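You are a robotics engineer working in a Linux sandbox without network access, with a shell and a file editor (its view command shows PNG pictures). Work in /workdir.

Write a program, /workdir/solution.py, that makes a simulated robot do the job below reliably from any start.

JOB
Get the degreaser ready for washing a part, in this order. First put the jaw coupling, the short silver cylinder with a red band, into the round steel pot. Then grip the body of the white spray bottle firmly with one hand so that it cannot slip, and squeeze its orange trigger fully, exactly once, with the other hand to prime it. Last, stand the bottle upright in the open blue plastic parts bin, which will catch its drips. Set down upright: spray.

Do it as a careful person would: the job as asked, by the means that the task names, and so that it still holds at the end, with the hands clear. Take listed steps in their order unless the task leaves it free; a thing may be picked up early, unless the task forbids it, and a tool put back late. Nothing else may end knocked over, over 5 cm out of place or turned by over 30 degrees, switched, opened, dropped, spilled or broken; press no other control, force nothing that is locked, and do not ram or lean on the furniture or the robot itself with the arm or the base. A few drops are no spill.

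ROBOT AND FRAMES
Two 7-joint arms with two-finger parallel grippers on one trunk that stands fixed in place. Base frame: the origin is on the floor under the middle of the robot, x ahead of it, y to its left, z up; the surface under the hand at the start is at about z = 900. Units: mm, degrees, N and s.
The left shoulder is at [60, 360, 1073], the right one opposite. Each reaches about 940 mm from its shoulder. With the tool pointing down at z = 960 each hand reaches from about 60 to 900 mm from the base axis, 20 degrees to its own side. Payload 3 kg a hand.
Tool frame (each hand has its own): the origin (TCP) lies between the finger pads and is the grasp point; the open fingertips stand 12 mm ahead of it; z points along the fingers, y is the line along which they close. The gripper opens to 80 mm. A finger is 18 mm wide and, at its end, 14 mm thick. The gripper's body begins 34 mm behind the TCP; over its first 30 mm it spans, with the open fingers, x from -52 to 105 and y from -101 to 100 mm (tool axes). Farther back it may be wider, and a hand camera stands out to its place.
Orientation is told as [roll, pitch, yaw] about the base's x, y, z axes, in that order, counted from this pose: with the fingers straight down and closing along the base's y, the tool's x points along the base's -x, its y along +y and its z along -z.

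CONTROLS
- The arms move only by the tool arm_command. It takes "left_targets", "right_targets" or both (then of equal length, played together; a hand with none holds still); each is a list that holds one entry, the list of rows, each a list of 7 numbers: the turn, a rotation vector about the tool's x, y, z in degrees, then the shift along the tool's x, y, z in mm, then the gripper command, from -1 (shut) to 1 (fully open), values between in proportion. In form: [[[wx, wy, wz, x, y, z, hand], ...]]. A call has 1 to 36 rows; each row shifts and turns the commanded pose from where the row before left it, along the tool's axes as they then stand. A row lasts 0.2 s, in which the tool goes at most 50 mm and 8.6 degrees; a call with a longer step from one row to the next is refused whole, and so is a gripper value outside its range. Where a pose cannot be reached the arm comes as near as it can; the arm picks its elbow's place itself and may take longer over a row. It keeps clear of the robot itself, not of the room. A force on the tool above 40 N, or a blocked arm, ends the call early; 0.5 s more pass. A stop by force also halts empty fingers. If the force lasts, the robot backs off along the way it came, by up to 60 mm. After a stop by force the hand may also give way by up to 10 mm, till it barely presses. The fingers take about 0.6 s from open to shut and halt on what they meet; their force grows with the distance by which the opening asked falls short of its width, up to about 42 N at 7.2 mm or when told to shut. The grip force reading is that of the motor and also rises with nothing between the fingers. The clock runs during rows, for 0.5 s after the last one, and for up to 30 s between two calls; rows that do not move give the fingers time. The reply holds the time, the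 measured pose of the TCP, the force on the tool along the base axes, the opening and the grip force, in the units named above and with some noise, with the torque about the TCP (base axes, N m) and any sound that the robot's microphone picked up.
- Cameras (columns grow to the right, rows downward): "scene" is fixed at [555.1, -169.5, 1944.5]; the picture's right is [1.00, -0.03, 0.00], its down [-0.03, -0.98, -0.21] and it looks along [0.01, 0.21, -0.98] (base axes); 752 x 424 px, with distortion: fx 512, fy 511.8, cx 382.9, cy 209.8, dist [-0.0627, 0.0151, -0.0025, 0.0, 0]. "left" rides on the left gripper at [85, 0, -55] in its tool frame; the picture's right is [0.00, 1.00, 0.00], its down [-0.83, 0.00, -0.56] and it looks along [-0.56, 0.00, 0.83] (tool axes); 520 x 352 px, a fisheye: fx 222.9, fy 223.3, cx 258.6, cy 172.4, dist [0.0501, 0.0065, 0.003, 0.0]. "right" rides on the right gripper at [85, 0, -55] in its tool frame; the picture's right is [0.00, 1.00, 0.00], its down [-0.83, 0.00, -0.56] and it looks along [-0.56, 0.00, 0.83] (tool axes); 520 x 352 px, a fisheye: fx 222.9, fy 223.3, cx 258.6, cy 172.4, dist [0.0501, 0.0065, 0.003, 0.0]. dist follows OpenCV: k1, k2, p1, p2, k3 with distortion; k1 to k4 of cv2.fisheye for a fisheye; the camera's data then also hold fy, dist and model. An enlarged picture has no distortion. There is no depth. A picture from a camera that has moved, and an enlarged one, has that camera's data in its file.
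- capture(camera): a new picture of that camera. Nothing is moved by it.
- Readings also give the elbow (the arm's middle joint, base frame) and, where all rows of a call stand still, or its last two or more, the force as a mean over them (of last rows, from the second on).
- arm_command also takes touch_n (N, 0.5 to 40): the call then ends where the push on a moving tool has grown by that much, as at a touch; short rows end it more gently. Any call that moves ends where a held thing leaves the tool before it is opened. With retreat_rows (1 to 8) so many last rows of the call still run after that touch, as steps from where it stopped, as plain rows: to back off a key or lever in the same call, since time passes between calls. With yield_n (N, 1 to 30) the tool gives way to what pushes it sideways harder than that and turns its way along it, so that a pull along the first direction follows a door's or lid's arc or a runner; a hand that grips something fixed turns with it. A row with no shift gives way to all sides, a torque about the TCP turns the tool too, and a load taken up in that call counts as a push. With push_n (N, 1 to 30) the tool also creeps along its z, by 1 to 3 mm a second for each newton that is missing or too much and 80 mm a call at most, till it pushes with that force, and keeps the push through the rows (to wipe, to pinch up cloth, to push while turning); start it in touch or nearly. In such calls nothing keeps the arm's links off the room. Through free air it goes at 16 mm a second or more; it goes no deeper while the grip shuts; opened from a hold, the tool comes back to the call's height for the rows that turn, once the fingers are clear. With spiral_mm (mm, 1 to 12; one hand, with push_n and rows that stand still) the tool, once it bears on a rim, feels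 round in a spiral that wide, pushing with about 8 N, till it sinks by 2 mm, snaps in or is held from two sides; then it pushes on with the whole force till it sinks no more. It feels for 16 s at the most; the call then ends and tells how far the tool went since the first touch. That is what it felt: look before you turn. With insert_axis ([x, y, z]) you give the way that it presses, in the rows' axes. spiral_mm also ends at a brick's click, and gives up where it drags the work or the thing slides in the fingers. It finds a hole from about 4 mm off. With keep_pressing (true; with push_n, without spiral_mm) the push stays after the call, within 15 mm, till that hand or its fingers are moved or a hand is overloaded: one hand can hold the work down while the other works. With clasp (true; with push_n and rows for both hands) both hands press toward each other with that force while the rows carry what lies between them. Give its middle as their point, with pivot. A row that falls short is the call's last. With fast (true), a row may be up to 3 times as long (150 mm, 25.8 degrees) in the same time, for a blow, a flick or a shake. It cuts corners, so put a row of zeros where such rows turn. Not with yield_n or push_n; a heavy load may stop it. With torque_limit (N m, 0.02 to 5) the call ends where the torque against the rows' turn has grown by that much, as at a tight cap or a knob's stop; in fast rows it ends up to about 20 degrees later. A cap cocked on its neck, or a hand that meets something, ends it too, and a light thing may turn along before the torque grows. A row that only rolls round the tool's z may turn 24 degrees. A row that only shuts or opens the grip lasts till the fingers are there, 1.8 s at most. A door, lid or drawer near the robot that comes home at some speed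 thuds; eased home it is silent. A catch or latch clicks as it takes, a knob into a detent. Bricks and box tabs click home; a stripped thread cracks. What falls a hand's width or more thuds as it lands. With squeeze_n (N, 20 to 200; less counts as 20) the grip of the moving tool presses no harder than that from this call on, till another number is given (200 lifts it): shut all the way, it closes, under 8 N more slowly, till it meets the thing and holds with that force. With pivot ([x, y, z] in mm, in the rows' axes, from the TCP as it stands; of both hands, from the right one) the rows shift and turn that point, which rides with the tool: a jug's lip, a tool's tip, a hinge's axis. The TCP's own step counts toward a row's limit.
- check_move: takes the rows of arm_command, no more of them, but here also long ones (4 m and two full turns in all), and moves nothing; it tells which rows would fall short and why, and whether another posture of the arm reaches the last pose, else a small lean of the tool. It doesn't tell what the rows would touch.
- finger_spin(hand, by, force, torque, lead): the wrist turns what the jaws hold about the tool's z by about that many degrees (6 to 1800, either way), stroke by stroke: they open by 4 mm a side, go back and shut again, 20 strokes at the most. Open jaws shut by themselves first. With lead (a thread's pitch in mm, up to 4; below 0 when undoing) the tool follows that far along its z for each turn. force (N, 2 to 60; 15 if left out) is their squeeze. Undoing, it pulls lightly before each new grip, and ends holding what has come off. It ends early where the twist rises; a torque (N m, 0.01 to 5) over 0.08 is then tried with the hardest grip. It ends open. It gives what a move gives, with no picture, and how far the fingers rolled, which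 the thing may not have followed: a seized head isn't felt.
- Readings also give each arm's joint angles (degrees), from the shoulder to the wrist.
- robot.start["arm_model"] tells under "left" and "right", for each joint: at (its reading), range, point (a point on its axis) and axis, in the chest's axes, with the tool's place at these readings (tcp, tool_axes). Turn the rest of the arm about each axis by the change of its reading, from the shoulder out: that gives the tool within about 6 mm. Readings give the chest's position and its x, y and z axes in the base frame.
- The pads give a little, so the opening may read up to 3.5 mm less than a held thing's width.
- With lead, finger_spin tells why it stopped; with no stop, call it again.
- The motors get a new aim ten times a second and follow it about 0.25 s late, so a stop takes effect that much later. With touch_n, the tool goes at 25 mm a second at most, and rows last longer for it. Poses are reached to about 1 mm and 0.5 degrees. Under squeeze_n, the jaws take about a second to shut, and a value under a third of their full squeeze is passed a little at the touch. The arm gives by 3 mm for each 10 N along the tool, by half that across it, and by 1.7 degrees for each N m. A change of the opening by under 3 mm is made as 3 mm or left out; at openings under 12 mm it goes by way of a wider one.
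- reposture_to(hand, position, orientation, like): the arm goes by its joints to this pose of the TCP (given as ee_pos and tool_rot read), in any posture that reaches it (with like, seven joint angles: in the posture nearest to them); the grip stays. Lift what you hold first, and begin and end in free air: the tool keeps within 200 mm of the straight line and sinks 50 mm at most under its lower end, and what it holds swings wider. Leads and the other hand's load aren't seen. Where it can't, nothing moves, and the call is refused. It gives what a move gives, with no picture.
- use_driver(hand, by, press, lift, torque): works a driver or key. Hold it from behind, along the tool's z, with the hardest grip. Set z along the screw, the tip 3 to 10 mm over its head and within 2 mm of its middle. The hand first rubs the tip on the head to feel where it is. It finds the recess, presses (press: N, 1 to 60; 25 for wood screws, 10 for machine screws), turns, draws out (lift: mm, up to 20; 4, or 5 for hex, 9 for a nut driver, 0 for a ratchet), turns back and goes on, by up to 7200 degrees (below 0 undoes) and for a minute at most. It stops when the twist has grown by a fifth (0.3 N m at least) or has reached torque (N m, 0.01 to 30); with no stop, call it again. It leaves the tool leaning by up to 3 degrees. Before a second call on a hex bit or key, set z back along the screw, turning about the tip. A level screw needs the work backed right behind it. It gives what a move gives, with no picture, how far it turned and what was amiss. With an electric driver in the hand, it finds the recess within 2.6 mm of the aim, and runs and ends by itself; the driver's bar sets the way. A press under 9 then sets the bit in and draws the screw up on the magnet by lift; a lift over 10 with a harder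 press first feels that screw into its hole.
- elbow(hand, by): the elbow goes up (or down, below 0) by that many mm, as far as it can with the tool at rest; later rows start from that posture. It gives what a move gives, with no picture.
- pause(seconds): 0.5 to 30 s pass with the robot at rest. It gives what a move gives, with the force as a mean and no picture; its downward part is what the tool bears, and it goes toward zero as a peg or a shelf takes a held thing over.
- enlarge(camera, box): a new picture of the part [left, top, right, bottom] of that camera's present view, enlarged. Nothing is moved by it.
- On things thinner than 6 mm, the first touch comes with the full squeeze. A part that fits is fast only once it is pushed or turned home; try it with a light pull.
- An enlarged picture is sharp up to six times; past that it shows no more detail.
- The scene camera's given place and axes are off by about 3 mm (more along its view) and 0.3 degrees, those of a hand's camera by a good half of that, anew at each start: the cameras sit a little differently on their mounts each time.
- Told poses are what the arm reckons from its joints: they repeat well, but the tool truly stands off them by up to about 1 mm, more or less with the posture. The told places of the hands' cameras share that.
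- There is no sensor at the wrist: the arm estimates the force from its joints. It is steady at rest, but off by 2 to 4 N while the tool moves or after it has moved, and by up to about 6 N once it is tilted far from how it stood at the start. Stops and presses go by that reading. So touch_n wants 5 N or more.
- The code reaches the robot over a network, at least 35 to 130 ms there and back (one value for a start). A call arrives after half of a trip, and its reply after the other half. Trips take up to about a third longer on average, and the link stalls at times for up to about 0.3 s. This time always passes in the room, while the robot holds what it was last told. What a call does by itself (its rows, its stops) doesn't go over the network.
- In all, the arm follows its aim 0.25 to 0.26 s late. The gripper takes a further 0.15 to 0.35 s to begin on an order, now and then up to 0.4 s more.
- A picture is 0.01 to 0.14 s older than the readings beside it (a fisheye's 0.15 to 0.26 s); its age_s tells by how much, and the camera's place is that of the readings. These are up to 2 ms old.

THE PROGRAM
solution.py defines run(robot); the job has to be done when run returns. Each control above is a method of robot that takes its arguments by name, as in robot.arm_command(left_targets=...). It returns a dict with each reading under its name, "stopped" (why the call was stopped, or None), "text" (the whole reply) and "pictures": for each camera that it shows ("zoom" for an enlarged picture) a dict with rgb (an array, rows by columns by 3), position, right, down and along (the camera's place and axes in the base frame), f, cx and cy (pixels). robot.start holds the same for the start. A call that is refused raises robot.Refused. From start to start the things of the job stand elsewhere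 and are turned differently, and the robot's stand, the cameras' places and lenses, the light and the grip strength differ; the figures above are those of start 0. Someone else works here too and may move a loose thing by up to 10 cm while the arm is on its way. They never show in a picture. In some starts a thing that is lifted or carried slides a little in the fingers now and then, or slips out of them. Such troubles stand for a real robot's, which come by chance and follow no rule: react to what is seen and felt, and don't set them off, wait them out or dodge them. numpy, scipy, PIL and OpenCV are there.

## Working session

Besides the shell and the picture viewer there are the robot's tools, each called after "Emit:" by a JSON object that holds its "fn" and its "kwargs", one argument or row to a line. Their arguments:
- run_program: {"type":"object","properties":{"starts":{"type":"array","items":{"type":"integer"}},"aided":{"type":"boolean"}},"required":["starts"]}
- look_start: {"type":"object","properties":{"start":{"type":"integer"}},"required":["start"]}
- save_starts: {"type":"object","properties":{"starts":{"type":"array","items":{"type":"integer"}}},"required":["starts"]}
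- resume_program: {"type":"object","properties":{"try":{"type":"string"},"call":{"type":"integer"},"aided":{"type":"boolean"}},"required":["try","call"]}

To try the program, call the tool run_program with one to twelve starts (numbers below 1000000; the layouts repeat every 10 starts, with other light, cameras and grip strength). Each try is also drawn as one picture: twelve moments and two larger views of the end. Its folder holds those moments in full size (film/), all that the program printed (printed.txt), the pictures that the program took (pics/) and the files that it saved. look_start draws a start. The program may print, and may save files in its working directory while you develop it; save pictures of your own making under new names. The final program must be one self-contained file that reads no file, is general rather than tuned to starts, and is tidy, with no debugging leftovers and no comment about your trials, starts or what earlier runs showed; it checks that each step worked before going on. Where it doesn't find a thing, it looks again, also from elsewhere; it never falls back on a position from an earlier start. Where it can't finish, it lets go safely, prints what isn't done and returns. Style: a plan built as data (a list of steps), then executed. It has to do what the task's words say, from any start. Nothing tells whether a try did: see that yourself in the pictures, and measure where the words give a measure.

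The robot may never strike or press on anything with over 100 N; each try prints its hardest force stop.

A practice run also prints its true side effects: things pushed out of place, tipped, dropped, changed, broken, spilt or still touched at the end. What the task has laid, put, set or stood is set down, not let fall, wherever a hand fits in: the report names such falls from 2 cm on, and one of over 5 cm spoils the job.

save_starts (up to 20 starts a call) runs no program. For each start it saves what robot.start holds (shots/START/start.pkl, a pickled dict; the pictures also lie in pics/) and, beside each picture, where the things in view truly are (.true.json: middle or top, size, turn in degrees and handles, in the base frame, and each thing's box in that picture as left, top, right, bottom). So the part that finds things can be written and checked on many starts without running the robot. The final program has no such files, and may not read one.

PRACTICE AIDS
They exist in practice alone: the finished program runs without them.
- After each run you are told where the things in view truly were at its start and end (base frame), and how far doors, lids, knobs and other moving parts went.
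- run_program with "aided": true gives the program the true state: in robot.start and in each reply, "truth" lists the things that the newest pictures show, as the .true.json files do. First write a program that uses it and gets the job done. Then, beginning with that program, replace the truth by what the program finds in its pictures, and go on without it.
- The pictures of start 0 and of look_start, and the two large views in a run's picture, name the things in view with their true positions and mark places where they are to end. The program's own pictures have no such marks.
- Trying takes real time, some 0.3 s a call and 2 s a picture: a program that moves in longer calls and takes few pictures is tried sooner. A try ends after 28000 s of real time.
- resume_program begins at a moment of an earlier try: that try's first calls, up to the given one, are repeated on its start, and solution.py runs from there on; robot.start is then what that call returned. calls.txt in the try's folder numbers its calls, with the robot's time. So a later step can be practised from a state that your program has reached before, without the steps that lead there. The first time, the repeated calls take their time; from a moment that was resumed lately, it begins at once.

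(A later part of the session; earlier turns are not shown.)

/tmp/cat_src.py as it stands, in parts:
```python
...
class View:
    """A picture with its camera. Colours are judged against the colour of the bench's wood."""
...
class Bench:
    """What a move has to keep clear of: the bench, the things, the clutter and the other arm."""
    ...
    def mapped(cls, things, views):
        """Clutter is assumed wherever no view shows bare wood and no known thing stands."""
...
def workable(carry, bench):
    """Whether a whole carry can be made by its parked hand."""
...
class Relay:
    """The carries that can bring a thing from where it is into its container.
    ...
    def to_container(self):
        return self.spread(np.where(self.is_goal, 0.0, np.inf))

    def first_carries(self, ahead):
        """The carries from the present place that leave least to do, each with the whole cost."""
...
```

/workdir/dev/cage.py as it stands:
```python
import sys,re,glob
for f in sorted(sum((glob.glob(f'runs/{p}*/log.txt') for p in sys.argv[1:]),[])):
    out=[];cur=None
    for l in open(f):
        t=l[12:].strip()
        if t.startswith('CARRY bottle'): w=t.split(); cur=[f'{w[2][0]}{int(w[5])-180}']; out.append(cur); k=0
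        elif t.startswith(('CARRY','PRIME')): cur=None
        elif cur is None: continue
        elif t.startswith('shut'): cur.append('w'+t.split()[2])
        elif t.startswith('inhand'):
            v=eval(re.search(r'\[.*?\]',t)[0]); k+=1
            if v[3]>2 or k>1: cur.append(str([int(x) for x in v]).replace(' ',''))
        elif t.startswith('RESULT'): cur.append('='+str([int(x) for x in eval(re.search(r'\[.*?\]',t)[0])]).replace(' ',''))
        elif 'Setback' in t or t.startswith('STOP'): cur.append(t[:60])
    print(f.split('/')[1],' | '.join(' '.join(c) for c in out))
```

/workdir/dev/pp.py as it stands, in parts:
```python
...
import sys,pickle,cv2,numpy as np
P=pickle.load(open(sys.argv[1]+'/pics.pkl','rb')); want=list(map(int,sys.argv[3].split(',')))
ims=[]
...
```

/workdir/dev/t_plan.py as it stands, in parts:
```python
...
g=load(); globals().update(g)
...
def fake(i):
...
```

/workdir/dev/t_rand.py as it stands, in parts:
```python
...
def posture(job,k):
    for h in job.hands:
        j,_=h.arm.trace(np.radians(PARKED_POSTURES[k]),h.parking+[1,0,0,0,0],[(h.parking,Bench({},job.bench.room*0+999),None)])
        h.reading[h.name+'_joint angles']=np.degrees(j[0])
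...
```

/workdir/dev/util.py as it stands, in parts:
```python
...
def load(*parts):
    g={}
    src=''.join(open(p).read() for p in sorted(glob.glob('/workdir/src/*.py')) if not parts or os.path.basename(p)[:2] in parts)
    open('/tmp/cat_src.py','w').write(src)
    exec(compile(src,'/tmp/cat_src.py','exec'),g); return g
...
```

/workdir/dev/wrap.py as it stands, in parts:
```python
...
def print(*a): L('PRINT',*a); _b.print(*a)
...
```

Emit:
{"fn": "run_program", "kwargs": {
  "starts": [54,26,52,56,60,61,63,65,67,68,69,64],
  "aided": true
}}

```text
start 54: the program ran to its end; ended at 328 s after 189 calls; force stops 0; side effects: none; picture: runs/027_start54/film.png
truly, at the start (base frame, mm): jaw coupling middle [713.0, -268.0, 928.0], turned -34.0 degrees; oil pot middle [631.0, -39.0, 940.0], turned -26.0 degrees; degreaser spray middle [792.0, -142.0, 1035.0], turned -75.0 degrees; degreaser spray trigger middle [783.0, -106.0, 1125.0], turned to -0.0 degrees (shut 0.0, open 20.0); blue parts bin top [849.0, 167.0, 904.0], turned 77.0 degrees; sponge middle [370.0, -220.0, 916.0]; belt pulley middle [600.0, -399.0, 915.0], turned -93.0 degrees; housing blank middle [350.0, 100.0, 915.0], turned -86.0 degrees; housing blank middle [350.0, 220.0, 915.0], turned -93.0 degrees; bow shackle middle [470.0, -506.0, 910.0], turned -86.0 degrees; housing blank middle [350.0, -20.0, 915.0], turned -79.0 degrees; bow shackle middle [350.0, -506.0, 910.0], turned -93.0 degrees
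truly, at the end (base frame, mm): jaw coupling middle [630.0, -38.0, 934.0], turned 26.0 degrees; oil pot middle [630.0, -39.0, 940.0], turned -27.0 degrees; degreaser spray middle [850.0, 172.0, 1039.0], turned 9.0 degrees; degreaser spray trigger middle [814.0, 167.0, 1129.0], turned to -0.0 degrees (shut 0.0, open 20.0); bow shackle middle [350.0, -506.0, 910.0], turned -93.0 degrees; bow shackle middle [470.0, -506.0, 910.0], turned -86.0 degrees; housing blank middle [350.0, 220.0, 915.0], turned -93.0 degrees; sponge middle [370.0, -220.0, 916.0]
truly, parts that move: degreaser spray trigger turns from 0 (shut) to 20 (open) degrees: -0 at the start, -0 to 20 on the way, -0 at the end
Done: put the jaw coupling into the pot
Done: hold the bottle and squeeze its trigger once
Done: stand the bottle in the bin

start 26: the program ran to its end; ended at 516 s after 295 calls; force stops 0; side effects: none; picture: runs/027_start26/film.png
truly, at the start (base frame, mm): jaw coupling middle [773.0, -247.0, 928.0], turned -154.0 degrees; oil pot middle [523.0, -22.0, 940.0], turned 19.0 degrees; degreaser spray middle [722.0, 122.0, 1035.0], turned -177.0 degrees; degreaser spray trigger middle [758.0, 124.0, 1125.0], turned to -0.0 degrees (shut 0.0, open 20.0); blue parts bin top [502.0, 312.0, 904.0], turned -168.0 degrees; blue parts bin middle [502.0, 312.0, 945.0], turned -168.0 degrees; housing blank middle [350.0, 220.0, 915.0], turned -93.0 degrees; belt pulley middle [600.0, -261.0, 915.0], turned -93.0 degrees; housing blank middle [350.0, 100.0, 915.0], turned -86.0 degrees; sponge middle [370.0, -220.0, 916.0]; housing blank middle [350.0, -20.0, 915.0], turned -79.0 degrees
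truly, at the end (base frame, mm): jaw coupling middle [522.0, -25.0, 934.0], turned 167.0 degrees; oil pot middle [522.0, -23.0, 940.0], turned 21.0 degrees; degreaser spray middle [502.0, 303.0, 1039.0], turned 127.0 degrees; degreaser spray trigger middle [524.0, 274.0, 1129.0], turned to -0.0 degrees (shut 0.0, open 20.0); bow shackle middle [350.0, -506.0, 910.0], turned -93.0 degrees; bow shackle middle [470.0, -506.0, 910.0], turned -86.0 degrees; housing blank middle [350.0, 220.0, 915.0], turned -93.0 degrees; sponge middle [370.0, -220.0, 916.0]; blue parts bin middle [502.0, 312.0, 945.0], turned -168.0 degrees
truly, parts that move: degreaser spray trigger turns from 0 (shut) to 20 (open) degrees: -0 at the start, -0 to 20 on the way, -0 at the end
Setback: the coupling is no longer where it was
Setback: the right hand was stopped in row 7 (right hand): the held thing left the tool; the commanded pose is now the measured one
Setback: the right hand was stopped in row 6 (right hand): the held thing left the tool; the commanded pose is now the measured one
Setback: the right hand was stopped in row 9 (right hand): the held thing left the tool; the commanded pose is now the measured one
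Done: put the jaw coupling into the pot
Done: hold the bottle and squeeze its trigger once
Done: stand the bottle in the bin

start 52: the program ran to its end; ended at 249 s after 152 calls; force stops 0; side effects: none; picture: runs/027_start52/film.png
truly, at the start (base frame, mm): jaw coupling middle [705.0, -166.0, 928.0], turned -61.0 degrees; oil pot middle [559.0, 322.0, 940.0], turned 90.0 degrees; degreaser spray middle [818.0, -140.0, 1035.0], turned -99.0 degrees; degreaser spray trigger middle [824.0, -103.0, 1125.0], turned to -0.0 degrees (shut 0.0, open 20.0); blue parts bin top [702.0, 117.0, 904.0], turned -20.0 degrees; housing blank middle [350.0, 150.0, 915.0], turned -86.0 degrees; housing blank middle [350.0, 270.0, 915.0], turned -93.0 degrees; belt pulley middle [600.0, -321.0, 915.0], turned -93.0 degrees; housing blank middle [350.0, 30.0, 915.0], turned -79.0 degrees; blue parts bin middle [702.0, 117.0, 945.0], turned -20.0 degrees; sponge middle [370.0, -170.0, 916.0]; bow shackle middle [470.0, -456.0, 910.0], turned -86.0 degrees; bow shackle middle [350.0, -456.0, 910.0], turned -93.0 degrees; hand file middle [750.0, -450.0, 911.0], turned -93.0 degrees
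truly, at the end (base frame, mm): jaw coupling middle [556.0, 324.0, 934.0], turned 0.0 degrees; oil pot middle [558.0, 323.0, 940.0], turned 90.0 degrees; degreaser spray middle [704.0, 125.0, 1039.0], turned -80.0 degrees; degreaser spray trigger middle [697.0, 161.0, 1129.0], turned to -0.0 degrees (shut 0.0, open 20.0); blue parts bin top [702.0, 117.0, 904.0], turned -20.0 degrees; bow shackle middle [350.0, -456.0, 910.0], turned -93.0 degrees; housing blank middle [350.0, 270.0, 915.0], turned -93.0 degrees; bow shackle middle [470.0, -456.0, 910.0], turned -86.0 degrees
truly, parts that move: degreaser spray trigger turns from 0 (shut) to 20 (open) degrees: -0 at the start, -0 to 20 on the way, -0 at the end
Done: put the jaw coupling into the pot
Done: hold the bottle and squeeze its trigger once
Done: stand the bottle in the bin

start 56: the program ran to its end; ended at 310 s after 184 calls; force stops 0; side effects: none; picture: runs/027_start56/film.png
truly, at the start (base frame, mm): jaw coupling middle [773.0, -247.0, 928.0], turned -154.0 degrees; oil pot middle [523.0, -22.0, 940.0], turned 19.0 degrees; degreaser spray middle [722.0, 122.0, 1035.0], turned -177.0 degrees; degreaser spray trigger middle [758.0, 124.0, 1125.0], turned to -0.0 degrees (shut 0.0, open 20.0); blue parts bin top [502.0, 312.0, 904.0], turned -168.0 degrees; blue parts bin middle [502.0, 312.0, 945.0], turned -168.0 degrees; housing blank middle [350.0, 220.0, 915.0], turned -93.0 degrees; housing blank middle [350.0, 100.0, 915.0], turned -86.0 degrees; belt pulley middle [600.0, -261.0, 915.0], turned -93.0 degrees; sponge middle [370.0, -220.0, 916.0]; housing blank middle [350.0, -20.0, 915.0], turned -79.0 degrees
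truly, at the end (base frame, mm): jaw coupling middle [524.0, -25.0, 934.0], turned -135.0 degrees; oil pot middle [525.0, -23.0, 940.0], turned 19.0 degrees; degreaser spray middle [503.0, 313.0, 1039.0], turned -103.0 degrees; degreaser spray trigger middle [511.0, 349.0, 1129.0], turned to -0.0 degrees (shut 0.0, open 20.0); blue parts bin top [502.0, 312.0, 904.0], turned -168.0 degrees; bow shackle middle [350.0, -506.0, 910.0], turned -93.0 degrees; bow shackle middle [470.0, -506.0, 910.0], turned -86.0 degrees; housing blank middle [350.0, 220.0, 915.0], turned -93.0 degrees; sponge middle [370.0, -220.0, 916.0]; blue parts bin middle [502.0, 312.0, 945.0], turned -168.0 degrees
truly, parts that move: degreaser spray trigger turns from 0 (shut) to 20 (open) degrees: -0 at the start, -0 to 20 on the way, -0 at the end
Done: put the jaw coupling into the pot
Done: hold the bottle and squeeze its trigger once
Done: stand the bottle in the bin

start 60: the program ran to its end; ended at 353 s after 210 calls; force stops 0; side effects: none; picture: runs/027_start60/film.png
truly, at the start (base frame, mm): jaw coupling middle [775.0, -229.0, 928.0], turned 113.0 degrees; oil pot middle [574.0, 49.0, 940.0], turned -29.0 degrees; degreaser spray middle [752.0, 116.0, 1035.0], turned 1.0 degrees; degreaser spray trigger middle [715.0, 115.0, 1125.0], turned to -0.0 degrees (shut 0.0, open 20.0); blue parts bin top [635.0, 256.0, 904.0], turned -98.0 degrees; belt pulley middle [591.0, -320.0, 915.0], turned -93.0 degrees; sponge middle [420.0, -220.0, 916.0]; blue parts bin middle [635.0, 256.0, 945.0], turned -98.0 degrees; housing blank middle [400.0, -20.0, 915.0], turned -79.0 degrees; housing blank middle [400.0, 220.0, 915.0], turned -93.0 degrees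; housing blank middle [400.0, 100.0, 915.0], turned -86.0 degrees; bow shackle middle [520.0, -506.0, 910.0], turned -86.0 degrees
truly, at the end (base frame, mm): jaw coupling middle [573.0, 47.0, 934.0], turned 150.0 degrees; oil pot middle [574.0, 48.0, 940.0], turned -29.0 degrees; degreaser spray middle [635.0, 262.0, 1039.0], turned -33.0 degrees; degreaser spray trigger middle [604.0, 282.0, 1129.0], turned to -0.0 degrees (shut 0.0, open 20.0); bow shackle middle [400.0, -506.0, 910.0], turned -93.0 degrees; housing blank middle [400.0, 220.0, 915.0], turned -93.0 degrees; bow shackle middle [520.0, -506.0, 910.0], turned -86.0 degrees; sponge middle [420.0, -220.0, 916.0]
truly, parts that move: degreaser spray trigger turns from 0 (shut) to 20 (open) degrees: -0 at the start, -0 to 20 on the way, -0 at the end; main bench screw drawer slides from 0 (shut) to 400 (open) mm: 0 at the start, 0 to 0 on the way, 0 at the end
Setback: the coupling is no longer where it was
Done: put the jaw coupling into the pot
Done: hold the bottle and squeeze its trigger once
Done: stand the bottle in the bin

start 61: the program ran to its end; ended at 426 s after 223 calls; force stops 1, the hardest at 40 N; side effects: none; picture: runs/027_start61/film.png
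truly, at the start (base frame, mm): jaw coupling middle [690.0, -462.0, 928.0], turned 85.0 degrees; oil pot middle [616.0, -112.0, 940.0], turned -19.0 degrees; degreaser spray middle [796.0, -220.0, 1035.0], turned 179.0 degrees; degreaser spray trigger middle [833.0, -221.0, 1125.0], turned to -0.0 degrees (shut 0.0, open 20.0); blue parts bin top [626.0, 244.0, 904.0], turned 126.0 degrees; housing blank middle [350.0, 50.0, 915.0], turned -86.0 degrees; blue parts bin middle [626.0, 244.0, 945.0], turned 126.0 degrees; housing blank middle [350.0, 170.0, 915.0], turned -93.0 degrees; housing blank middle [350.0, -70.0, 915.0], turned -79.0 degrees; sponge middle [370.0, -270.0, 916.0]; belt pulley middle [600.0, -456.0, 915.0], turned -93.0 degrees
truly, at the end (base frame, mm): jaw coupling middle [614.0, -112.0, 934.0], turned 120.0 degrees; oil pot middle [616.0, -112.0, 940.0], turned -19.0 degrees; degreaser spray middle [627.0, 248.0, 1039.0], turned -128.0 degrees; degreaser spray trigger middle [650.0, 277.0, 1129.0], turned to -0.0 degrees (shut 0.0, open 20.0); bow shackle middle [350.0, -556.0, 910.0], turned -93.0 degrees; sponge middle [370.0, -270.0, 916.0]; bow shackle middle [470.0, -556.0, 910.0], turned -86.0 degrees
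truly, parts that move: degreaser spray trigger turns from 0 (shut) to 20 (open) degrees: -0 at the start, -0 to 20 on the way, -0 at the end
Done: put the jaw coupling into the pot
Done: hold the bottle and squeeze its trigger once
Done: stand the bottle in the bin

start 63: the program ran to its end; ended at 435 s after 254 calls; force stops 0; side effects: none; picture: runs/027_start63/film.png
truly, at the start (base frame, mm): jaw coupling middle [756.0, -225.0, 928.0], turned -11.0 degrees; oil pot middle [569.0, 132.0, 940.0], turned -155.0 degrees; degreaser spray middle [799.0, 96.0, 1035.0], turned -8.0 degrees; degreaser spray trigger middle [762.0, 101.0, 1125.0], turned to -0.0 degrees (shut 0.0, open 20.0); blue parts bin top [908.0, 296.0, 904.0], turned 2.0 degrees; sponge middle [420.0, -220.0, 916.0]; belt pulley middle [650.0, -234.0, 915.0], turned -93.0 degrees; housing blank middle [400.0, 220.0, 915.0], turned -93.0 degrees; housing blank middle [400.0, -20.0, 915.0], turned -79.0 degrees; housing blank middle [400.0, 100.0, 915.0], turned -86.0 degrees
truly, at the end (base frame, mm): jaw coupling middle [568.0, 131.0, 934.0], turned 61.0 degrees; oil pot middle [569.0, 132.0, 940.0], turned -155.0 degrees; degreaser spray middle [910.0, 292.0, 1039.0], turned 104.0 degrees; degreaser spray trigger middle [919.0, 257.0, 1129.0], turned to -0.0 degrees (shut 0.0, open 20.0); bow shackle middle [400.0, -506.0, 910.0], turned -93.0 degrees; housing blank middle [400.0, 220.0, 915.0], turned -93.0 degrees; bow shackle middle [520.0, -506.0, 910.0], turned -86.0 degrees; sponge middle [420.0, -220.0, 916.0]
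truly, parts that move: degreaser spray trigger turns from 0 (shut) to 20 (open) degrees: -0 at the start, -0 to 20 on the way, -0 at the end; main bench screw drawer slides from 0 (shut) to 400 (open) mm: 0 at the start, 0 to 0 on the way, 0 at the end
Setback: the right hand was stopped in row 6 (right hand): the held thing left the tool; the commanded pose is now the measured one
Done: put the jaw coupling into the pot
Done: hold the bottle and squeeze its trigger once
Done: stand the bottle in the bin

start 65: the program ran to its end; ended at 555 s after 330 calls; force stops 0; side effects: none; picture: runs/027_start65/film.png
truly, at the start (base frame, mm): jaw coupling middle [633.0, -123.0, 928.0], turned -78.0 degrees; oil pot middle [642.0, 31.0, 940.0], turned 53.0 degrees; degreaser spray middle [758.0, -119.0, 1035.0], turned -178.0 degrees; degreaser spray trigger middle [795.0, -118.0, 1125.0], turned to -0.0 degrees (shut 0.0, open 20.0); blue parts bin top [812.0, 240.0, 904.0], turned -160.0 degrees; sponge middle [420.0, -220.0, 916.0]; belt pulley middle [650.0, -406.0, 915.0], turned -93.0 degrees; housing blank middle [400.0, 220.0, 915.0], turned -93.0 degrees; blue parts bin middle [812.0, 240.0, 945.0], turned -160.0 degrees; housing blank middle [400.0, 100.0, 915.0], turned -86.0 degrees; bow shackle middle [520.0, -506.0, 910.0], turned -86.0 degrees; bow shackle middle [400.0, -506.0, 910.0], turned -93.0 degrees; housing blank middle [400.0, -20.0, 915.0], turned -79.0 degrees; hand file middle [800.0, -500.0, 911.0], turned -93.0 degrees
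truly, at the end (base frame, mm): jaw coupling middle [642.0, 33.0, 934.0], turned -63.0 degrees; oil pot middle [643.0, 33.0, 940.0], turned 51.0 degrees; degreaser spray middle [816.0, 236.0, 1039.0], turned 143.0 degrees; degreaser spray trigger middle [845.0, 214.0, 1129.0], turned to -0.0 degrees (shut 0.0, open 20.0); bow shackle middle [400.0, -506.0, 910.0], turned -93.0 degrees; housing blank middle [400.0, 220.0, 915.0], turned -93.0 degrees; bow shackle middle [520.0, -506.0, 910.0], turned -86.0 degrees; sponge middle [420.0, -220.0, 916.0]
truly, parts that move: degreaser spray trigger turns from 0 (shut) to 20 (open) degrees: -0 at the start, -0 to 20 on the way, -0 at the end; main bench screw drawer slides from 0 (shut) to 400 (open) mm: 0 at the start, 0 to 0 on the way, 0 at the end
Setback: the coupling is no longer where it was
Setback: the left hand was stopped in row 6 (left hand): the held thing left the tool; the commanded pose is now the measured one
Setback: the right hand was stopped in row 14 (right hand): the held thing left the tool; the commanded pose is now the measured one
Setback: the left hand was stopped in row 8 (left hand): the held thing left the tool; the commanded pose is now the measured one
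Setback: the right hand was stopped in row 13 (right hand): the held thing left the tool; the commanded pose is now the measured one
Done: put the jaw coupling into the pot
Done: hold the bottle and squeeze its trigger once
Done: stand the bottle in the bin

start 67: the program ran to its end; ended at 325 s after 191 calls; force stops 0; side effects: none; picture: runs/027_start67/film.png
truly, at the start (base frame, mm): jaw coupling middle [749.0, -318.0, 928.0], turned -164.0 degrees; oil pot middle [695.0, -194.0, 940.0], turned -6.0 degrees; degreaser spray middle [574.0, -213.0, 1035.0], turned 121.0 degrees; degreaser spray trigger middle [593.0, -245.0, 1125.0], turned to -0.0 degrees (shut 0.0, open 20.0); blue parts bin top [718.0, 249.0, 904.0], turned 144.0 degrees; housing blank middle [400.0, 100.0, 915.0], turned -86.0 degrees; bow shackle middle [520.0, -506.0, 910.0], turned -86.0 degrees; housing blank middle [400.0, 220.0, 915.0], turned -93.0 degrees; belt pulley middle [650.0, -472.0, 915.0], turned -93.0 degrees; housing blank middle [400.0, -20.0, 915.0], turned -79.0 degrees; blue parts bin middle [718.0, 249.0, 945.0], turned 144.0 degrees; bow shackle middle [400.0, -506.0, 910.0], turned -93.0 degrees; sponge middle [420.0, -220.0, 916.0]; hand file middle [800.0, -500.0, 911.0], turned -93.0 degrees
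truly, at the end (base frame, mm): jaw coupling middle [693.0, -195.0, 934.0], turned 165.0 degrees; oil pot middle [695.0, -194.0, 940.0], turned -6.0 degrees; degreaser spray middle [716.0, 239.0, 1039.0], turned 67.0 degrees; degreaser spray trigger middle [701.0, 205.0, 1129.0], turned to -0.0 degrees (shut 0.0, open 20.0); bow shackle middle [400.0, -506.0, 910.0], turned -93.0 degrees; housing blank middle [400.0, 220.0, 915.0], turned -93.0 degrees; bow shackle middle [520.0, -506.0, 910.0], turned -86.0 degrees; sponge middle [420.0, -220.0, 916.0]
truly, parts that move: degreaser spray trigger turns from 0 (shut) to 20 (open) degrees: -0 at the start, -0 to 20 on the way, -0 at the end; main bench screw drawer slides from 0 (shut) to 400 (open) mm: 0 at the start, 0 to 0 on the way, 0 at the end; main bench gauge drawer slides from 0 (shut) to 400 (open) mm: 0 at the start, 0 to 0 on the way, 0 at the end
Done: put the jaw coupling into the pot
Done: hold the bottle and squeeze its trigger once
Done: stand the bottle in the bin

start 68: the program ran to its end; ended at 343 s after 193 calls; force stops 0; side effects: none; picture: runs/027_start68/film.png
truly, at the start (base frame, mm): jaw coupling middle [649.0, 133.0, 928.0], turned -96.0 degrees; oil pot middle [611.0, 271.0, 940.0], turned -123.0 degrees; degreaser spray middle [756.0, 94.0, 1035.0], turned -146.0 degrees; degreaser spray trigger middle [787.0, 115.0, 1125.0], turned to -0.0 degrees (shut 0.0, open 20.0); blue parts bin top [874.0, 326.0, 904.0], turned -112.0 degrees; housing blank middle [450.0, 270.0, 915.0], turned -93.0 degrees; housing blank middle [450.0, 150.0, 915.0], turned -86.0 degrees; housing blank middle [450.0, 30.0, 915.0], turned -79.0 degrees; sponge middle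 [470.0, -170.0, 916.0]
truly, at the end (base frame, mm): jaw coupling middle [615.0, 267.0, 934.0], turned -134.0 degrees; oil pot middle [610.0, 271.0, 940.0], turned -122.0 degrees; degreaser spray middle [880.0, 324.0, 1039.0], turned 162.0 degrees; degreaser spray trigger middle [914.0, 313.0, 1129.0], turned to -0.0 degrees (shut 0.0, open 20.0); bow shackle middle [450.0, -456.0, 910.0], turned -93.0 degrees; housing blank middle [450.0, 270.0, 915.0], turned -93.0 degrees
truly, parts that move: degreaser spray trigger turns from 0 (shut) to 20 (open) degrees: -0 at the start, -0 to 20 on the way, -0 at the end; main bench screw drawer slides from 0 (shut) to 400 (open) mm: 0 at the start, 0 to 0 on the way, 0 at the end
Done: put the jaw coupling into the pot
Done: hold the bottle and squeeze its trigger once
Done: stand the bottle in the bin

start 69: the program ran to its end; ended at 339 s after 195 calls; force stops 0; side effects: none; picture: runs/027_start69/film.png
truly, at the start (base frame, mm): jaw coupling middle [770.0, -253.0, 928.0], turned -48.0 degrees; oil pot middle [469.0, 163.0, 940.0], turned 77.0 degrees; degreaser spray middle [706.0, -118.0, 1035.0], turned -170.0 degrees; degreaser spray trigger middle [743.0, -111.0, 1125.0], turned to -0.0 degrees (shut 0.0, open 20.0); blue parts bin top [675.0, 209.0, 904.0], turned -15.0 degrees; belt pulley middle [600.0, -253.0, 915.0], turned -93.0 degrees; sponge middle [370.0, -270.0, 916.0]; housing blank middle [350.0, 170.0, 915.0], turned -93.0 degrees; blue parts bin middle [675.0, 209.0, 945.0], turned -15.0 degrees; housing blank middle [350.0, -70.0, 915.0], turned -79.0 degrees; housing blank middle [350.0, 50.0, 915.0], turned -86.0 degrees; bow shackle middle [470.0,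 -556.0, 910.0], turned -86.0 degrees
truly, at the end (base frame, mm): jaw coupling middle [470.0, 164.0, 934.0], turned 30.0 degrees; oil pot middle [471.0, 163.0, 940.0], turned 79.0 degrees; degreaser spray middle [679.0, 221.0, 1039.0], turned -137.0 degrees; degreaser spray trigger middle [706.0, 245.0, 1129.0], turned to -0.0 degrees (shut 0.0, open 20.0); blue parts bin top [675.0, 209.0, 904.0], turned -15.0 degrees; bow shackle middle [350.0, -556.0, 910.0], turned -93.0 degrees; sponge middle [370.0, -270.0, 916.0]; bow shackle middle [470.0, -556.0, 910.0], turned -86.0 degrees
truly, parts that move: degreaser spray trigger turns from 0 (shut) to 20 (open) degrees: -0 at the start, -0 to 20 on the way, -0 at the end
Done: put the jaw coupling into the pot
Setback: the left hand fell short of a pose
Done: hold the bottle and squeeze its trigger once
Done: stand the bottle in the bin

start 64: the program ran to its end; ended at 341 s after 190 calls; force stops 0; side effects: none; picture: runs/027_start64/film.png
truly, at the start (base frame, mm): jaw coupling middle [713.0, -268.0, 928.0], turned -34.0 degrees; oil pot middle [631.0, -39.0, 940.0], turned -26.0 degrees; degreaser spray middle [792.0, -142.0, 1035.0], turned -75.0 degrees; degreaser spray trigger middle [783.0, -106.0, 1125.0], turned to -0.0 degrees (shut 0.0, open 20.0); blue parts bin top [849.0, 167.0, 904.0], turned 77.0 degrees; belt pulley middle [600.0, -399.0, 915.0], turned -93.0 degrees; blue parts bin middle [849.0, 167.0, 945.0], turned 77.0 degrees; hand file middle [750.0, -500.0, 911.0], turned -93.0 degrees; housing blank middle [350.0, 100.0, 915.0], turned -86.0 degrees; housing blank middle [350.0, 220.0, 915.0], turned -93.0 degrees; bow shackle middle [470.0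, -506.0, 910.0], turned -86.0 degrees
truly, at the end (base frame, mm): jaw coupling middle [630.0, -41.0, 934.0], turned 29.0 degrees; oil pot middle [631.0, -40.0, 940.0], turned -26.0 degrees; degreaser spray middle [848.0, 167.0, 1039.0], turned 12.0 degrees; degreaser spray trigger middle [812.0, 160.0, 1129.0], turned to -0.0 degrees (shut 0.0, open 20.0); bow shackle middle [350.0, -506.0, 910.0], turned -93.0 degrees; bow shackle middle [470.0, -506.0, 910.0], turned -86.0 degrees; housing blank middle [350.0, 220.0, 915.0], turned -93.0 degrees; sponge middle [370.0, -220.0, 916.0]
truly, parts that move: degreaser spray trigger turns from 0 (shut) to 20 (open) degrees: -0 at the start, -0 to 20 on the way, -0 at the end
Done: put the jaw coupling into the pot
Done: hold the bottle and squeeze its trigger once
Done: stand the bottle in the bin
```

```bash
cd /workdir; python dev/slips.py 027; python dev/cage.py 027; for s in 65 61 69; do echo == $s; grep -E "CARRY|PRIME|STOP|heard|shut|Setback|False|inhand" runs/027_start$s/log.txt | cut -c1-170; done
```

```text
027_start26 coup0/90>pot[w37.7 OUT@58 t0] coup0/75>pot[w37.7 OUT@47 t0] coup0/75>pot[w51.1 OUT@-0 t0] coup0/90>pot[w37.7] neck92/180>Non[w15.2] P neck120/180>bin[w15.2]
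027_start52 coup0/75>pot[w37.8] P neck153/180>bin[w16.1]
027_start54 coup0/90>pot[w38.5] neck153/180>Non[w16.7] P neck268/180>bin[w25.1 slid3]
027_start56 coup0/90>pot[w37.9] neck153/180>Non[w16.9] P neck207/180>bin[w16.5]
027_start60 coup0/75>pot[w37.9] neck284/180>Non[w15.0] P neck120/180>bin[w14.7]
027_start61 neck153/180>Non[w16.3] coup0/90>pot[w37.8] P neck207/180>bin[w16.0]
027_start63 coup0/90>pot[w38.4 OUT@47 t0] coup0/90>pot[w38.1] neck92/180>Non[w15.7] neck207/180>Non[w16.2] P
027_start64 coup0/90>pot[w38.0] neck153/180>Non[w16.4] P neck268/180>bin[w16.8]
027_start65 coup0/90>pot[w37.8 OUT@111 t0] coup0/90>pot[w51.3 OUT@0 t0] coup0/90>pot[w37.8 OUT@0 t0] coup0/75>pot[w37.8 OUT@111 t0] coup0/75>pot[w37.8 slid6] P neck153/180>Non[w16.0]
027_start67 neck153/180>Non[w15.8] coup0/90>pot[w37.8] P neck207/180>bin[w16.1]
027_start68 coup0/90>pot[w39.8] P neck153/180>Non[w16.5] neck153/180>bin[w16.2]
027_start69 coup0/75>pot[w38.0] neck153/180>Non[w16.4] P neck207/180>bin[w16.6]
027_start26 l-88 w15.2 | l-60 w15.2
027_start52 r-27 w16.1
027_start54 r-27 w16.7 | l88 w25.1 [18,2,-57,0]
027_start56 r-27 w16.9 | l27 w16.5
027_start60 l104 w15.0 | r-60 w14.7
027_start61 r-27 w16.3 | r27 w16.0 | r27 w16.0
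027_start63 r-88 w15.7 | l27 w16.2 | l27 w16.1
027_start64 r-27 w16.4 | l88 w16.8
027_start65 r-27 w16.0 | l-27 w16.1
027_start67 l-27 w15.8 | l27 w16.1
027_start68 r-27 w16.5 [14,-2,-62,2] | l-27 w16.2 [14,-2,-63,1]
027_start69 r-27 w16.4 | l27 w16.6
== 65
[ 10     9] CARRY coupling right coupling turn 0 tilt 90 over 150 [629.0, -123.0, 900.0, 45.0] -> [638.0, 31.0, 906.0, 60.0] pot
[ 17    27] track right coupling False [632.0, -124.0, 900.0, 0.0] err [8.5, -64.2, 0.0, 0.0] tilt 0 tcp z 998.7
[ 17    27] PRINT Setback: the coupling is no longer where it was
[ 31    41] CARRY coupling left coupling turn 0 tilt 90 over 150 [620.0, -59.0, 900.0, -75.0] -> [638.0, 31.0, 906.0, -60.0] pot
[ 42    67]   inhand [3.0, -1.0, -26.0, 0.0] z 954.1 w 37.8
[ 42    67] shut left 37.8 36.9
[ 44    72] STOP stopped in row 6 (left hand): the held thing left the tool; the commanded pose is now the measured one
[ 44    72]   inhand [-7.0, 35.0, -138.0, 0.0] z 1065.6 w 0.0
[ 44    72] PRINT Setback: the left hand was stopped in row 6 (left hand): the held thing left the tool; the commanded pose is now the measured one
[ 60    91] CARRY coupling right coupling turn 0 tilt 90 over 150 [564.0, -92.0, 900.0, 45.0] -> [638.0, 31.0, 906.0, 60.0] pot
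[ 71   116]   inhand [1.0, -0.0, -27.0, 0.0] z 954.7 w 51.3
[ 71   116] shut right 51.3 36.9
[ 72   119] STOP stopped in row 14 (right hand): the held thing left the tool; the commanded pose is now the measured one
[ 72   119]   inhand [7.0, -1.0, -27.0, 0.0] z 954.7 w 41.2
[ 72   119] PRINT Setback: the right hand was stopped in row 14 (right hand): the held thing left the tool; the commanded pose is now the measured one
[ 78   125] changes False [('coupling', 'err [-7.2, -0.1, 0.0, 0.0] tilt 0'), ('pot', 'err [-4.3, -0.3, 0.0, 0.0] tilt 0'), ('bottle', 'err [-5.4, 7.2, 0.0, -0.4] tilt 0'
[ 88   136] CARRY coupling left coupling turn 0 tilt 90 over 150 [570.0, -92.0, 900.0, 30.0] -> [638.0, 31.0, 906.0, 0.0] pot
[100   165] shut left 37.8 36.7
[101   168] STOP stopped in row 8 (left hand): the held thing left the tool; the commanded pose is now the measured one
[101   168]   inhand [-14.0, -2.0, -100.0, 0.0] z 1028.1 w 0.0
[101   168] PRINT Setback: the left hand was stopped in row 8 (left hand): the held thing left the tool; the commanded pose is now the measured one
[108   175] changes False [('coupling', 'err [11.0, 9.6, 0.0, 0.0] tilt 0'), ('pot', 'err [-4.3, -0.3, 0.0, 0.0] tilt 0'), ('bottle', 'err [-5.5, 7.2, 0.0, -0.4] tilt 0')
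[117   185] CARRY coupling right coupling turn 0 tilt 75 over 150 [557.0, -102.0, 900.0, 60.0] -> [638.0, 31.0, 906.0, 75.0] pot
[128   210]   inhand [2.0, 0.0, -26.0, 0.0] z 954.5 w 52.4
[128   210] shut right 52.4 37.4
[132   221] shut right 37.8 36.7
[133   225] STOP stopped in row 13 (right hand): the held thing left the tool; the commanded pose is now the measured one
[133   225] heard: thud
[133   225]   inhand [0.0, -2.0, -138.0, 0.0] z 1065.6 w 27.9
[133   225] PRINT Setback: the right hand was stopped in row 13 (right hand): the held thing left the tool; the commanded pose is now the measured one
[140   232] changes False [('coupling', 'err [-1.9, 1.6, 0.0, 0.0] tilt 0'), ('pot', 'err [-4.3, -0.2, 0.0, 0.0] tilt 0'), ('bottle', 'err [-4.6, 6.2, 0.0, -0.6] tilt 0')
[150   243] CARRY coupling left coupling turn 0 tilt 75 over 150 [558.0, -106.0, 900.0, -75.0] -> [638.0, 31.0, 906.0, -60.0] pot
[162   270]   inhand [5.0, -0.0, -27.0, 0.0] z 954.8 w 53.4
[162   270] shut left 53.4 36.9
[166   281]   inhand [3.0, -0.0, -27.0, 0.0] z 954.6 w 37.8
[166   281] shut left 37.8 36.7
[175   298]   inhand [3.0, -0.0, -33.0, 2.0] z 968.8 w 37.8
[191   313] PRIME left body turn 0 tilt 30 over 150 | right trigger turn 90 tilt 15 over 150
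[209   345] shut left 54.5 37.1
[229   372] heard: click
[229   372] shut right 50.7 36.5
[248   400] CARRY bottle right neck turn 153 tilt 180 over 150 [750.0, -112.0, 900.0, 1.0] -> [615.0, -240.0, 900.0, -60.0] None
[267   446]   inhand [15.0, -1.0, -63.0, 1.0] z 1098.1 w 16.0
[267   446] shut right 16.0 36.6
[287   476] CARRY bottle left neck turn 153 tilt 180 over 150 [613.0, -235.0, 900.0, -56.0] -> [810.0, 239.0, 904.0, 317.0] bin
[305   508] shut left 16.1 36.5
[312   520] changes False [('bin', 'err [-1.5, -0.5, 0.0, 2.7] tilt 0')]
== 61
[ 11    10] CARRY bottle right neck turn 153 tilt 180 over 150 [796.0, -221.0, 900.0, -0.0] -> [795.0, 120.0, 900.0, 40.0] None
[ 30    66]   inhand [15.0, -1.0, -62.0, 1.0] z 1097.1 w 16.3
[ 30    66] shut right 16.3 42.0
[ 50   100] CARRY bottle right neck turn 207 tilt 180 over 150 [796.0, 123.0, 900.0, 45.0] -> [480.0, -330.0, 900.0, 80.0] None
[ 67   158] shut right 16.0 42.2
[ 87   192] CARRY coupling right coupling turn 0 tilt 90 over 150 [687.0, -465.0, 900.0, 0.0] -> [613.0, -116.0, 906.0, 30.0] pot
[ 99   219]   inhand [-0.0, 0.0, -26.0, 0.0] z 954.3 w 37.8
[ 99   219] shut right 37.8 41.3
[111   242] STOP stopped in row 1 (right hand): the force on the tool passed its limit at 40 N (the readings are from after the stop); the commanded pose is now the measu
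[127   257] PRIME right body turn 0 tilt 30 over 150 | left trigger turn -90 tilt 15 over 150
[145   288] shut right 54.4 41.6
[164   314] heard: click
[164   314] shut left 50.9 42.1
[182   342] CARRY bottle right neck turn 207 tilt 180 over 150 [473.0, -328.0, 900.0, 72.0] -> [626.0, 243.0, 904.0, 61.0] bin
[200   379]   inhand [14.0, 0.0, -63.0, 1.0] z 1098.1 w 16.0
[200   379] shut right 16.0 42.4
[207   392] changes False [('bin', 'err [-0.1, -1.4, 0.0, 1.3] tilt 0')]
== 69
[ 10     9] CARRY coupling right coupling turn 0 tilt 75 over 150 [766.0, -260.0, 900.0, 90.0] -> [468.0, 162.0, 906.0, 120.0] pot
[ 21    35]   inhand [6.0, 0.0, -27.0, 0.0] z 954.9 w 53.5
[ 21    35] shut right 53.5 29.9
[ 25    46] shut right 38.0 29.8
[ 53    88] CARRY bottle right neck turn 153 tilt 180 over 150 [703.0, -120.0, 900.0, 10.0] -> [615.0, 30.0, 900.0, 20.0] None
[ 72   141]   inhand [15.0, -1.0, -63.0, 1.0] z 1098.0 w 16.4
[ 72   141] shut right 16.4 29.9
[ 93   170] PRIME left body turn 0 tilt 30 over 150 | right trigger turn 90 tilt 15 over 150
[110   200] shut left 54.5 29.9
[130   228] heard: click
[130   228] shut right 51.5 29.9
[135   239] PRINT Setback: the left hand fell short of a pose
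[139   240] changes False [('pot', 'err [-0.5, -2.3, 0.0, 0.0] tilt 0'), ('bottle', 'err [-0.3, 3.9, 0.0, -0.4] tilt 0'), ('bin', 'err [3.1, 3.1, 0.0, -179.5] tilt 0')]
[152   261] CARRY bottle left neck turn 207 tilt 180 over 150 [617.0, 28.0, 900.0, 27.0] -> [675.0, 216.0, 904.0, 48.0] bin
[170   295]   inhand [15.0, 1.0, -63.0, 1.0] z 1097.9 w 16.6
[170   295] shut left 16.6 29.5
[178   305] changes False [('bin', 'err [0.4, 6.6, 0.0, 177.3] tilt 0')]
```

```bash
cd /workdir; echo == 61; grep -E "survey" runs/027_start61/log.txt | head -12 | cut -c1-150;  awk '{n=substr($0,2,3)+0} n>=99 && n<=116' runs/027_start61/log.txt | cut -c1-190; grep -E "^ *(10[5-9]|11[0-3])[ :.]" runs/027_start61/calls.txt | cut -c1-260; echo == 69;  awk '{n=substr($0,2,3)+0} n>=126 && n<=150' runs/027_start69/log.txt | cut -c1-190; echo == 54; awk '{n=substr($0,2,3)+0} n>=146' runs/027_start54/log.txt | cut -c1-190
```

```text
== 61
[ 11    10] survey coupling [688.0, -465.0, 900.0, 0.0] err [-2.5, -3.2, 0.0, 0.0] tilt 0
[ 11    10] survey pot [614.0, -116.0, 900.0, 0.0] err [-2.3, -4.0, 0.0, 0.0] tilt 0
[ 11    10] survey bottle [796.0, -221.0, 900.0, -0.0] err [2.7, -1.5, 0.0, 1.0] tilt 0
[ 11    10] survey bin [625.0, 243.0, 900.0, 38.0] err [-0.8, -1.2, 0.0, 2.1] tilt 0
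[ 50   100] survey coupling [688.0, -465.0, 900.0, 0.0] err [-2.5, -3.1, 0.0, 0.0] tilt 0
[ 50   100] survey pot [613.0, -116.0, 900.0, 0.0] err [-2.9, -4.0, 0.0, 0.0] tilt 0
[ 50   100] survey bottle [796.0, 123.0, 900.0, 45.0] err [-1.0, -0.7, 0.0, -0.5] tilt 0
[ 50   100] survey bin [626.0, 243.0, 900.0, 38.0] err [0.1, -1.4, 0.0, 1.9] tilt 0
[ 87   192] survey coupling [687.0, -465.0, 900.0, 0.0] err [-2.5, -3.2, 0.0, 0.0] tilt 0
[ 87   192] survey pot [613.0, -116.0, 900.0, 0.0] err [-2.5, -3.9, 0.0, 0.0] tilt 0
[ 87   192] survey bottle [473.0, -329.0, 900.0, 72.0] err [-0.8, -2.1, 0.0, -0.0] tilt 0
[ 87   192] survey bin [625.0, 242.0, 900.0, 37.0] err [-0.8, -1.7, 0.0, 1.1] tilt 0
[ 99   219]   inhand [-0.0, 0.0, -26.0, 0.0] z 954.3 w 37.8
[ 99   219] shut right 37.8 41.3
[100   223] move right [690.0, -461.0, 1065.0, -0.0, 90.0] off 1.2 dq 0.0 w 37.8
[103   230] move right [613.0, -116.0, 1065.0, 30.0, 90.0] off 0.6 dq 1.0 w 37.8
[105   231] track right pot True [615.0, -112.0, 900.0, 0.0] err [-1.4, 0.2, 0.0, 0.0] tilt 0 tcp z 1064.3
[108   233] track right pot True [615.0, -112.0, 900.0, 0.0] err [-0.8, 0.3, 0.0, 0.0] tilt 0 tcp z 1054.7
[110   241] feel right left 0.8 z 966.2 w 37.8 [-1.5, 0.3, -3.5]
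[111   242] STOP stopped in row 1 (right hand): the force on the tool passed its limit at 40 N (the readings are from after the stop); the commanded pose is now the measured one
[113   246] move right [616.0, -112.0, 1075.0, 30.0, 90.0] off 0.8 dq 0.0 w 42.9
[115   248] track right coupling True [614.0, -112.0, 906.0, 0.0] err [0.4, 0.5, 0.0, 0.0] tilt 0 tcp z 1074.8
105 230.9 s capture
106 232.0 s arm_command
107 233.1 s pause
108 233.2 s capture
109 234.1 s arm_command
110 241.1 s arm_command
111 242.1 s arm_command
112 243.3 s arm_command
113 246.5 s arm_command
== 69
[127   224] track right bottle True [618.0, 34.0, 900.0, 26.0] err [0.4, 3.3, 0.0, -0.7] tilt 0 tcp z 1106.0
[130   228] heard: click
[130   228] shut right 51.5 29.9
[133   235] move right [686.0, -55.0, 1135.0, 117.0, 15.0] off 0.3 dq 0.0 w 79.7
[135   239] move left [511.0, -26.0, 1055.0, 28.0, 30.0] off 23.7 dq 3.0 w 79.9
[135   239] PRINT Setback: the left hand fell short of a pose
[139   240] changes False [('pot', 'err [-0.5, -2.3, 0.0, 0.0] tilt 0'), ('bottle', 'err [-0.3, 3.9, 0.0, -0.4] tilt 0'), ('bin', 'err [3.1, 3.1, 0.0, -179.5] tilt 0')]
[140   247] move left [416.0, 210.0, 1215.0, 9.0, 64.0] off 1.3 dq 1.0 w 79.9
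[141   249] move left [358.0, 406.0, 1264.0, 9.0, 77.0] off 0.7 dq 0.0 w 79.9
[142   251] move left [300.0, 430.0, 1290.0, 0.0, 90.0] off 0.6 dq 0.0 w 79.9
[143   253] move right [588.0, -153.0, 1255.0, 108.0, 15.0] off 0.6 dq 1.0 w 79.7
[144   257] move right [508.0, -368.0, 1253.0, 54.0, 69.0] off 1.2 dq 2.0 w 79.7
[145   260] move right [300.0, -430.0, 1290.0, -0.0, 90.0] off 1.0 dq 0.0 w 79.7
== 54
[147   261] move left [560.0, -61.0, 1239.0, 27.0, 180.0] off 1.5 dq 1.0 w 64.0
[148   264] move left [560.0, -61.0, 1083.0, 27.0, 180.0] off 1.2 dq 1.0 w 64.0
[150   265] track left bottle True [477.0, -104.0, 900.0, 115.0] err [0.0, -0.6, 0.0, -4.2] tilt 0 tcp z 1083.9
[153   267] track left bottle True [479.0, -104.0, 900.0, 115.0] err [1.8, 0.1, 0.0, -4.5] tilt 0 tcp z 1082.7
[156   270] track left bottle True [479.0, -104.0, 900.0, 117.0] err [1.8, 0.1, 0.0, -2.2] tilt 0 tcp z 1082.7
[159   273] track left bottle True [480.0, -102.0, 900.0, 118.0] err [2.6, 1.3, 0.0, -0.9] tilt 0 tcp z 1083.1
[160   275] feel left left 0.5 z 1083.1 w 64.0 [-0.1, 1.7, -5.4]
[162   276] track left bottle True [478.0, -102.0, 900.0, 116.0] err [0.3, 1.3, 0.0, -3.1] tilt 0 tcp z 1083.0
[164   280]   inhand [14.0, 3.0, -54.0, 0.0] z 1089.5 w 25.1
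[164   280] shut left 25.1 29.6
[165   284]   inhand [18.0, 2.0, -57.0, 0.0] z 1206.8 w 13.6
[165   284] move left [465.0, -109.0, 1209.0, 27.0, 180.0] off 2.3 dq 1.0 w 13.6
[168   292] move left [853.0, 154.0, 1209.0, 98.0, 180.0] off 1.5 dq 3.0 w 13.4
[172   293] changes False [('bin', 'err [1.8, 4.1, 0.0, -0.9] tilt 0')]
[175   306] feel left left 11.2 z 1096.1 w 13.4 [-0.9, 1.8, -2.3]
[177   310] feel left left 0.8 z 1087.5 w 63.8 [-1.2, 1.4, -1.3]
[178   313] move left [839.0, 265.0, 1088.0, 98.0, 180.0] off 0.6 dq 1.0 w 63.8
[180   314] track left bottle True [855.0, 172.0, 904.0, -176.0] err [1.7, -0.0, 0.0, -5.3] tilt 0 tcp z 1087.7
[181   318] move left [580.0, 344.0, 1185.0, 51.0, 137.0] off 0.8 dq 2.0 w 63.8
[182   319] move left [521.0, 364.0, 1208.0, 40.0, 127.0] off 0.6 dq 0.0 w 63.8
[183   322] move left [300.0, 430.0, 1290.0, 0.0, 90.0] off 0.8 dq 3.0 w 63.8
[189   323] survey pot [630.0, -35.0, 900.0, 0.0] err [-0.4, 4.3, 0.0, 0.0] tilt 0
[189   323] survey bottle [871.0, 170.0, 900.0, -171.0] err [17.6, -2.5, -4.0, 0.1] tilt 0
[189   323] survey bin [849.0, 172.0, 900.0, -14.0] err [-0.2, 4.9, 0.0, -1.3] tilt 0
[189   323]   cpu 5.5 joints [[0.0, -52.0, -8.0, 129.0, -6.0, 103.0, -6.0], [-1.0, -52.0, -8.0, 129.0, -6.0, 103.0, -7.0]]
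[189   323] PRINT Done: stand the bottle in the bin
```

```bash
cd /workdir; cat > dev/replay.py <<'EOF'
# replay(folder,last_call): a Job with the bench as the survey that ended at that call saw it
import sys,re; sys.path.insert(0,'dev')
from t_rand import *
def replay(folder,call):
    P=pickle.load(open(folder+'/pics.pkl','rb')); views={}
    for n,k,kw,pics,T in P:
        if n<=call and k=='capture':
            for c,p in pics.items(): p=dict(p); p['rgb']=cv2.imdecode(p['rgb'],1); views[c]=View(p)
    places={}
    for l in open(folder+'/log.txt'):
        if int(l[1:4])==call and l[12:].startswith('survey'): w=l[12:].split(); places[w[1]]=np.array(eval(re.search(r'\[.*?\]',l[12:])[0]))
    job=fake(int(folder[-1])); posture(job,0); job.bench=Bench.mapped(places,list(views.values())); job.views=views
    return job
def roompic(job):
    im=cv2.cvtColor(np.clip(job.bench.room*3,0,255).astype(np.uint8),cv2.COLOR_GRAY2BGR)
    for n,p in job.bench.things.items(): cv2.circle(im,(int((p[0]-300)/5),int((p[1]+720)/5)),5,(0,0,255),1)
    return cv2.resize(im[::-1],None,fx=3,fy=3,interpolation=0)
EOF
cat > /tmp/f.py <<'EOF'
import sys; sys.path.insert(0,'dev')
from replay import *
ims=[]
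for call in (11,50,87):
    job=replay('runs/027_start61',call); ims.append(roompic(job))
    r=Relay('coupling',job,False)
    print(call,[(h.name,g.tilt,int(r.is_source[sv].sum()),int(r.is_goal[sv].sum())) for h,g,sv,ov,co in r.links])
    o=sorted(r.first_carries(r.to_container()),key=lambda o:o[0]); print([(round(c),workable(k,job.bench)) for c,k in o if c<1e9])
cv2.imwrite('/tmp/a.png',np.hstack(ims))
EOF
python /tmp/f.py
```

```text
11 [('left', 90, 0, 13), ('left', 75, 0, 22), ('right', 90, 10, 28), ('right', 75, 10, 26)]
[(20, False), (20, False), (20, False), (25, False), (25, False), (25, False)]
50 [('left', 90, 0, 13), ('left', 75, 0, 22), ('right', 90, 10, 28), ('right', 75, 10, 26)]
[(20, False), (20, False), (20, False), (25, False), (25, False), (25, False)]
87 [('left', 90, 0, 13), ('left', 75, 0, 22), ('right', 90, 12, 14), ('right', 75, 6, 13)]
[(20, True), (20, True), (20, True), (27, True), (27, True), (27, True)]
```

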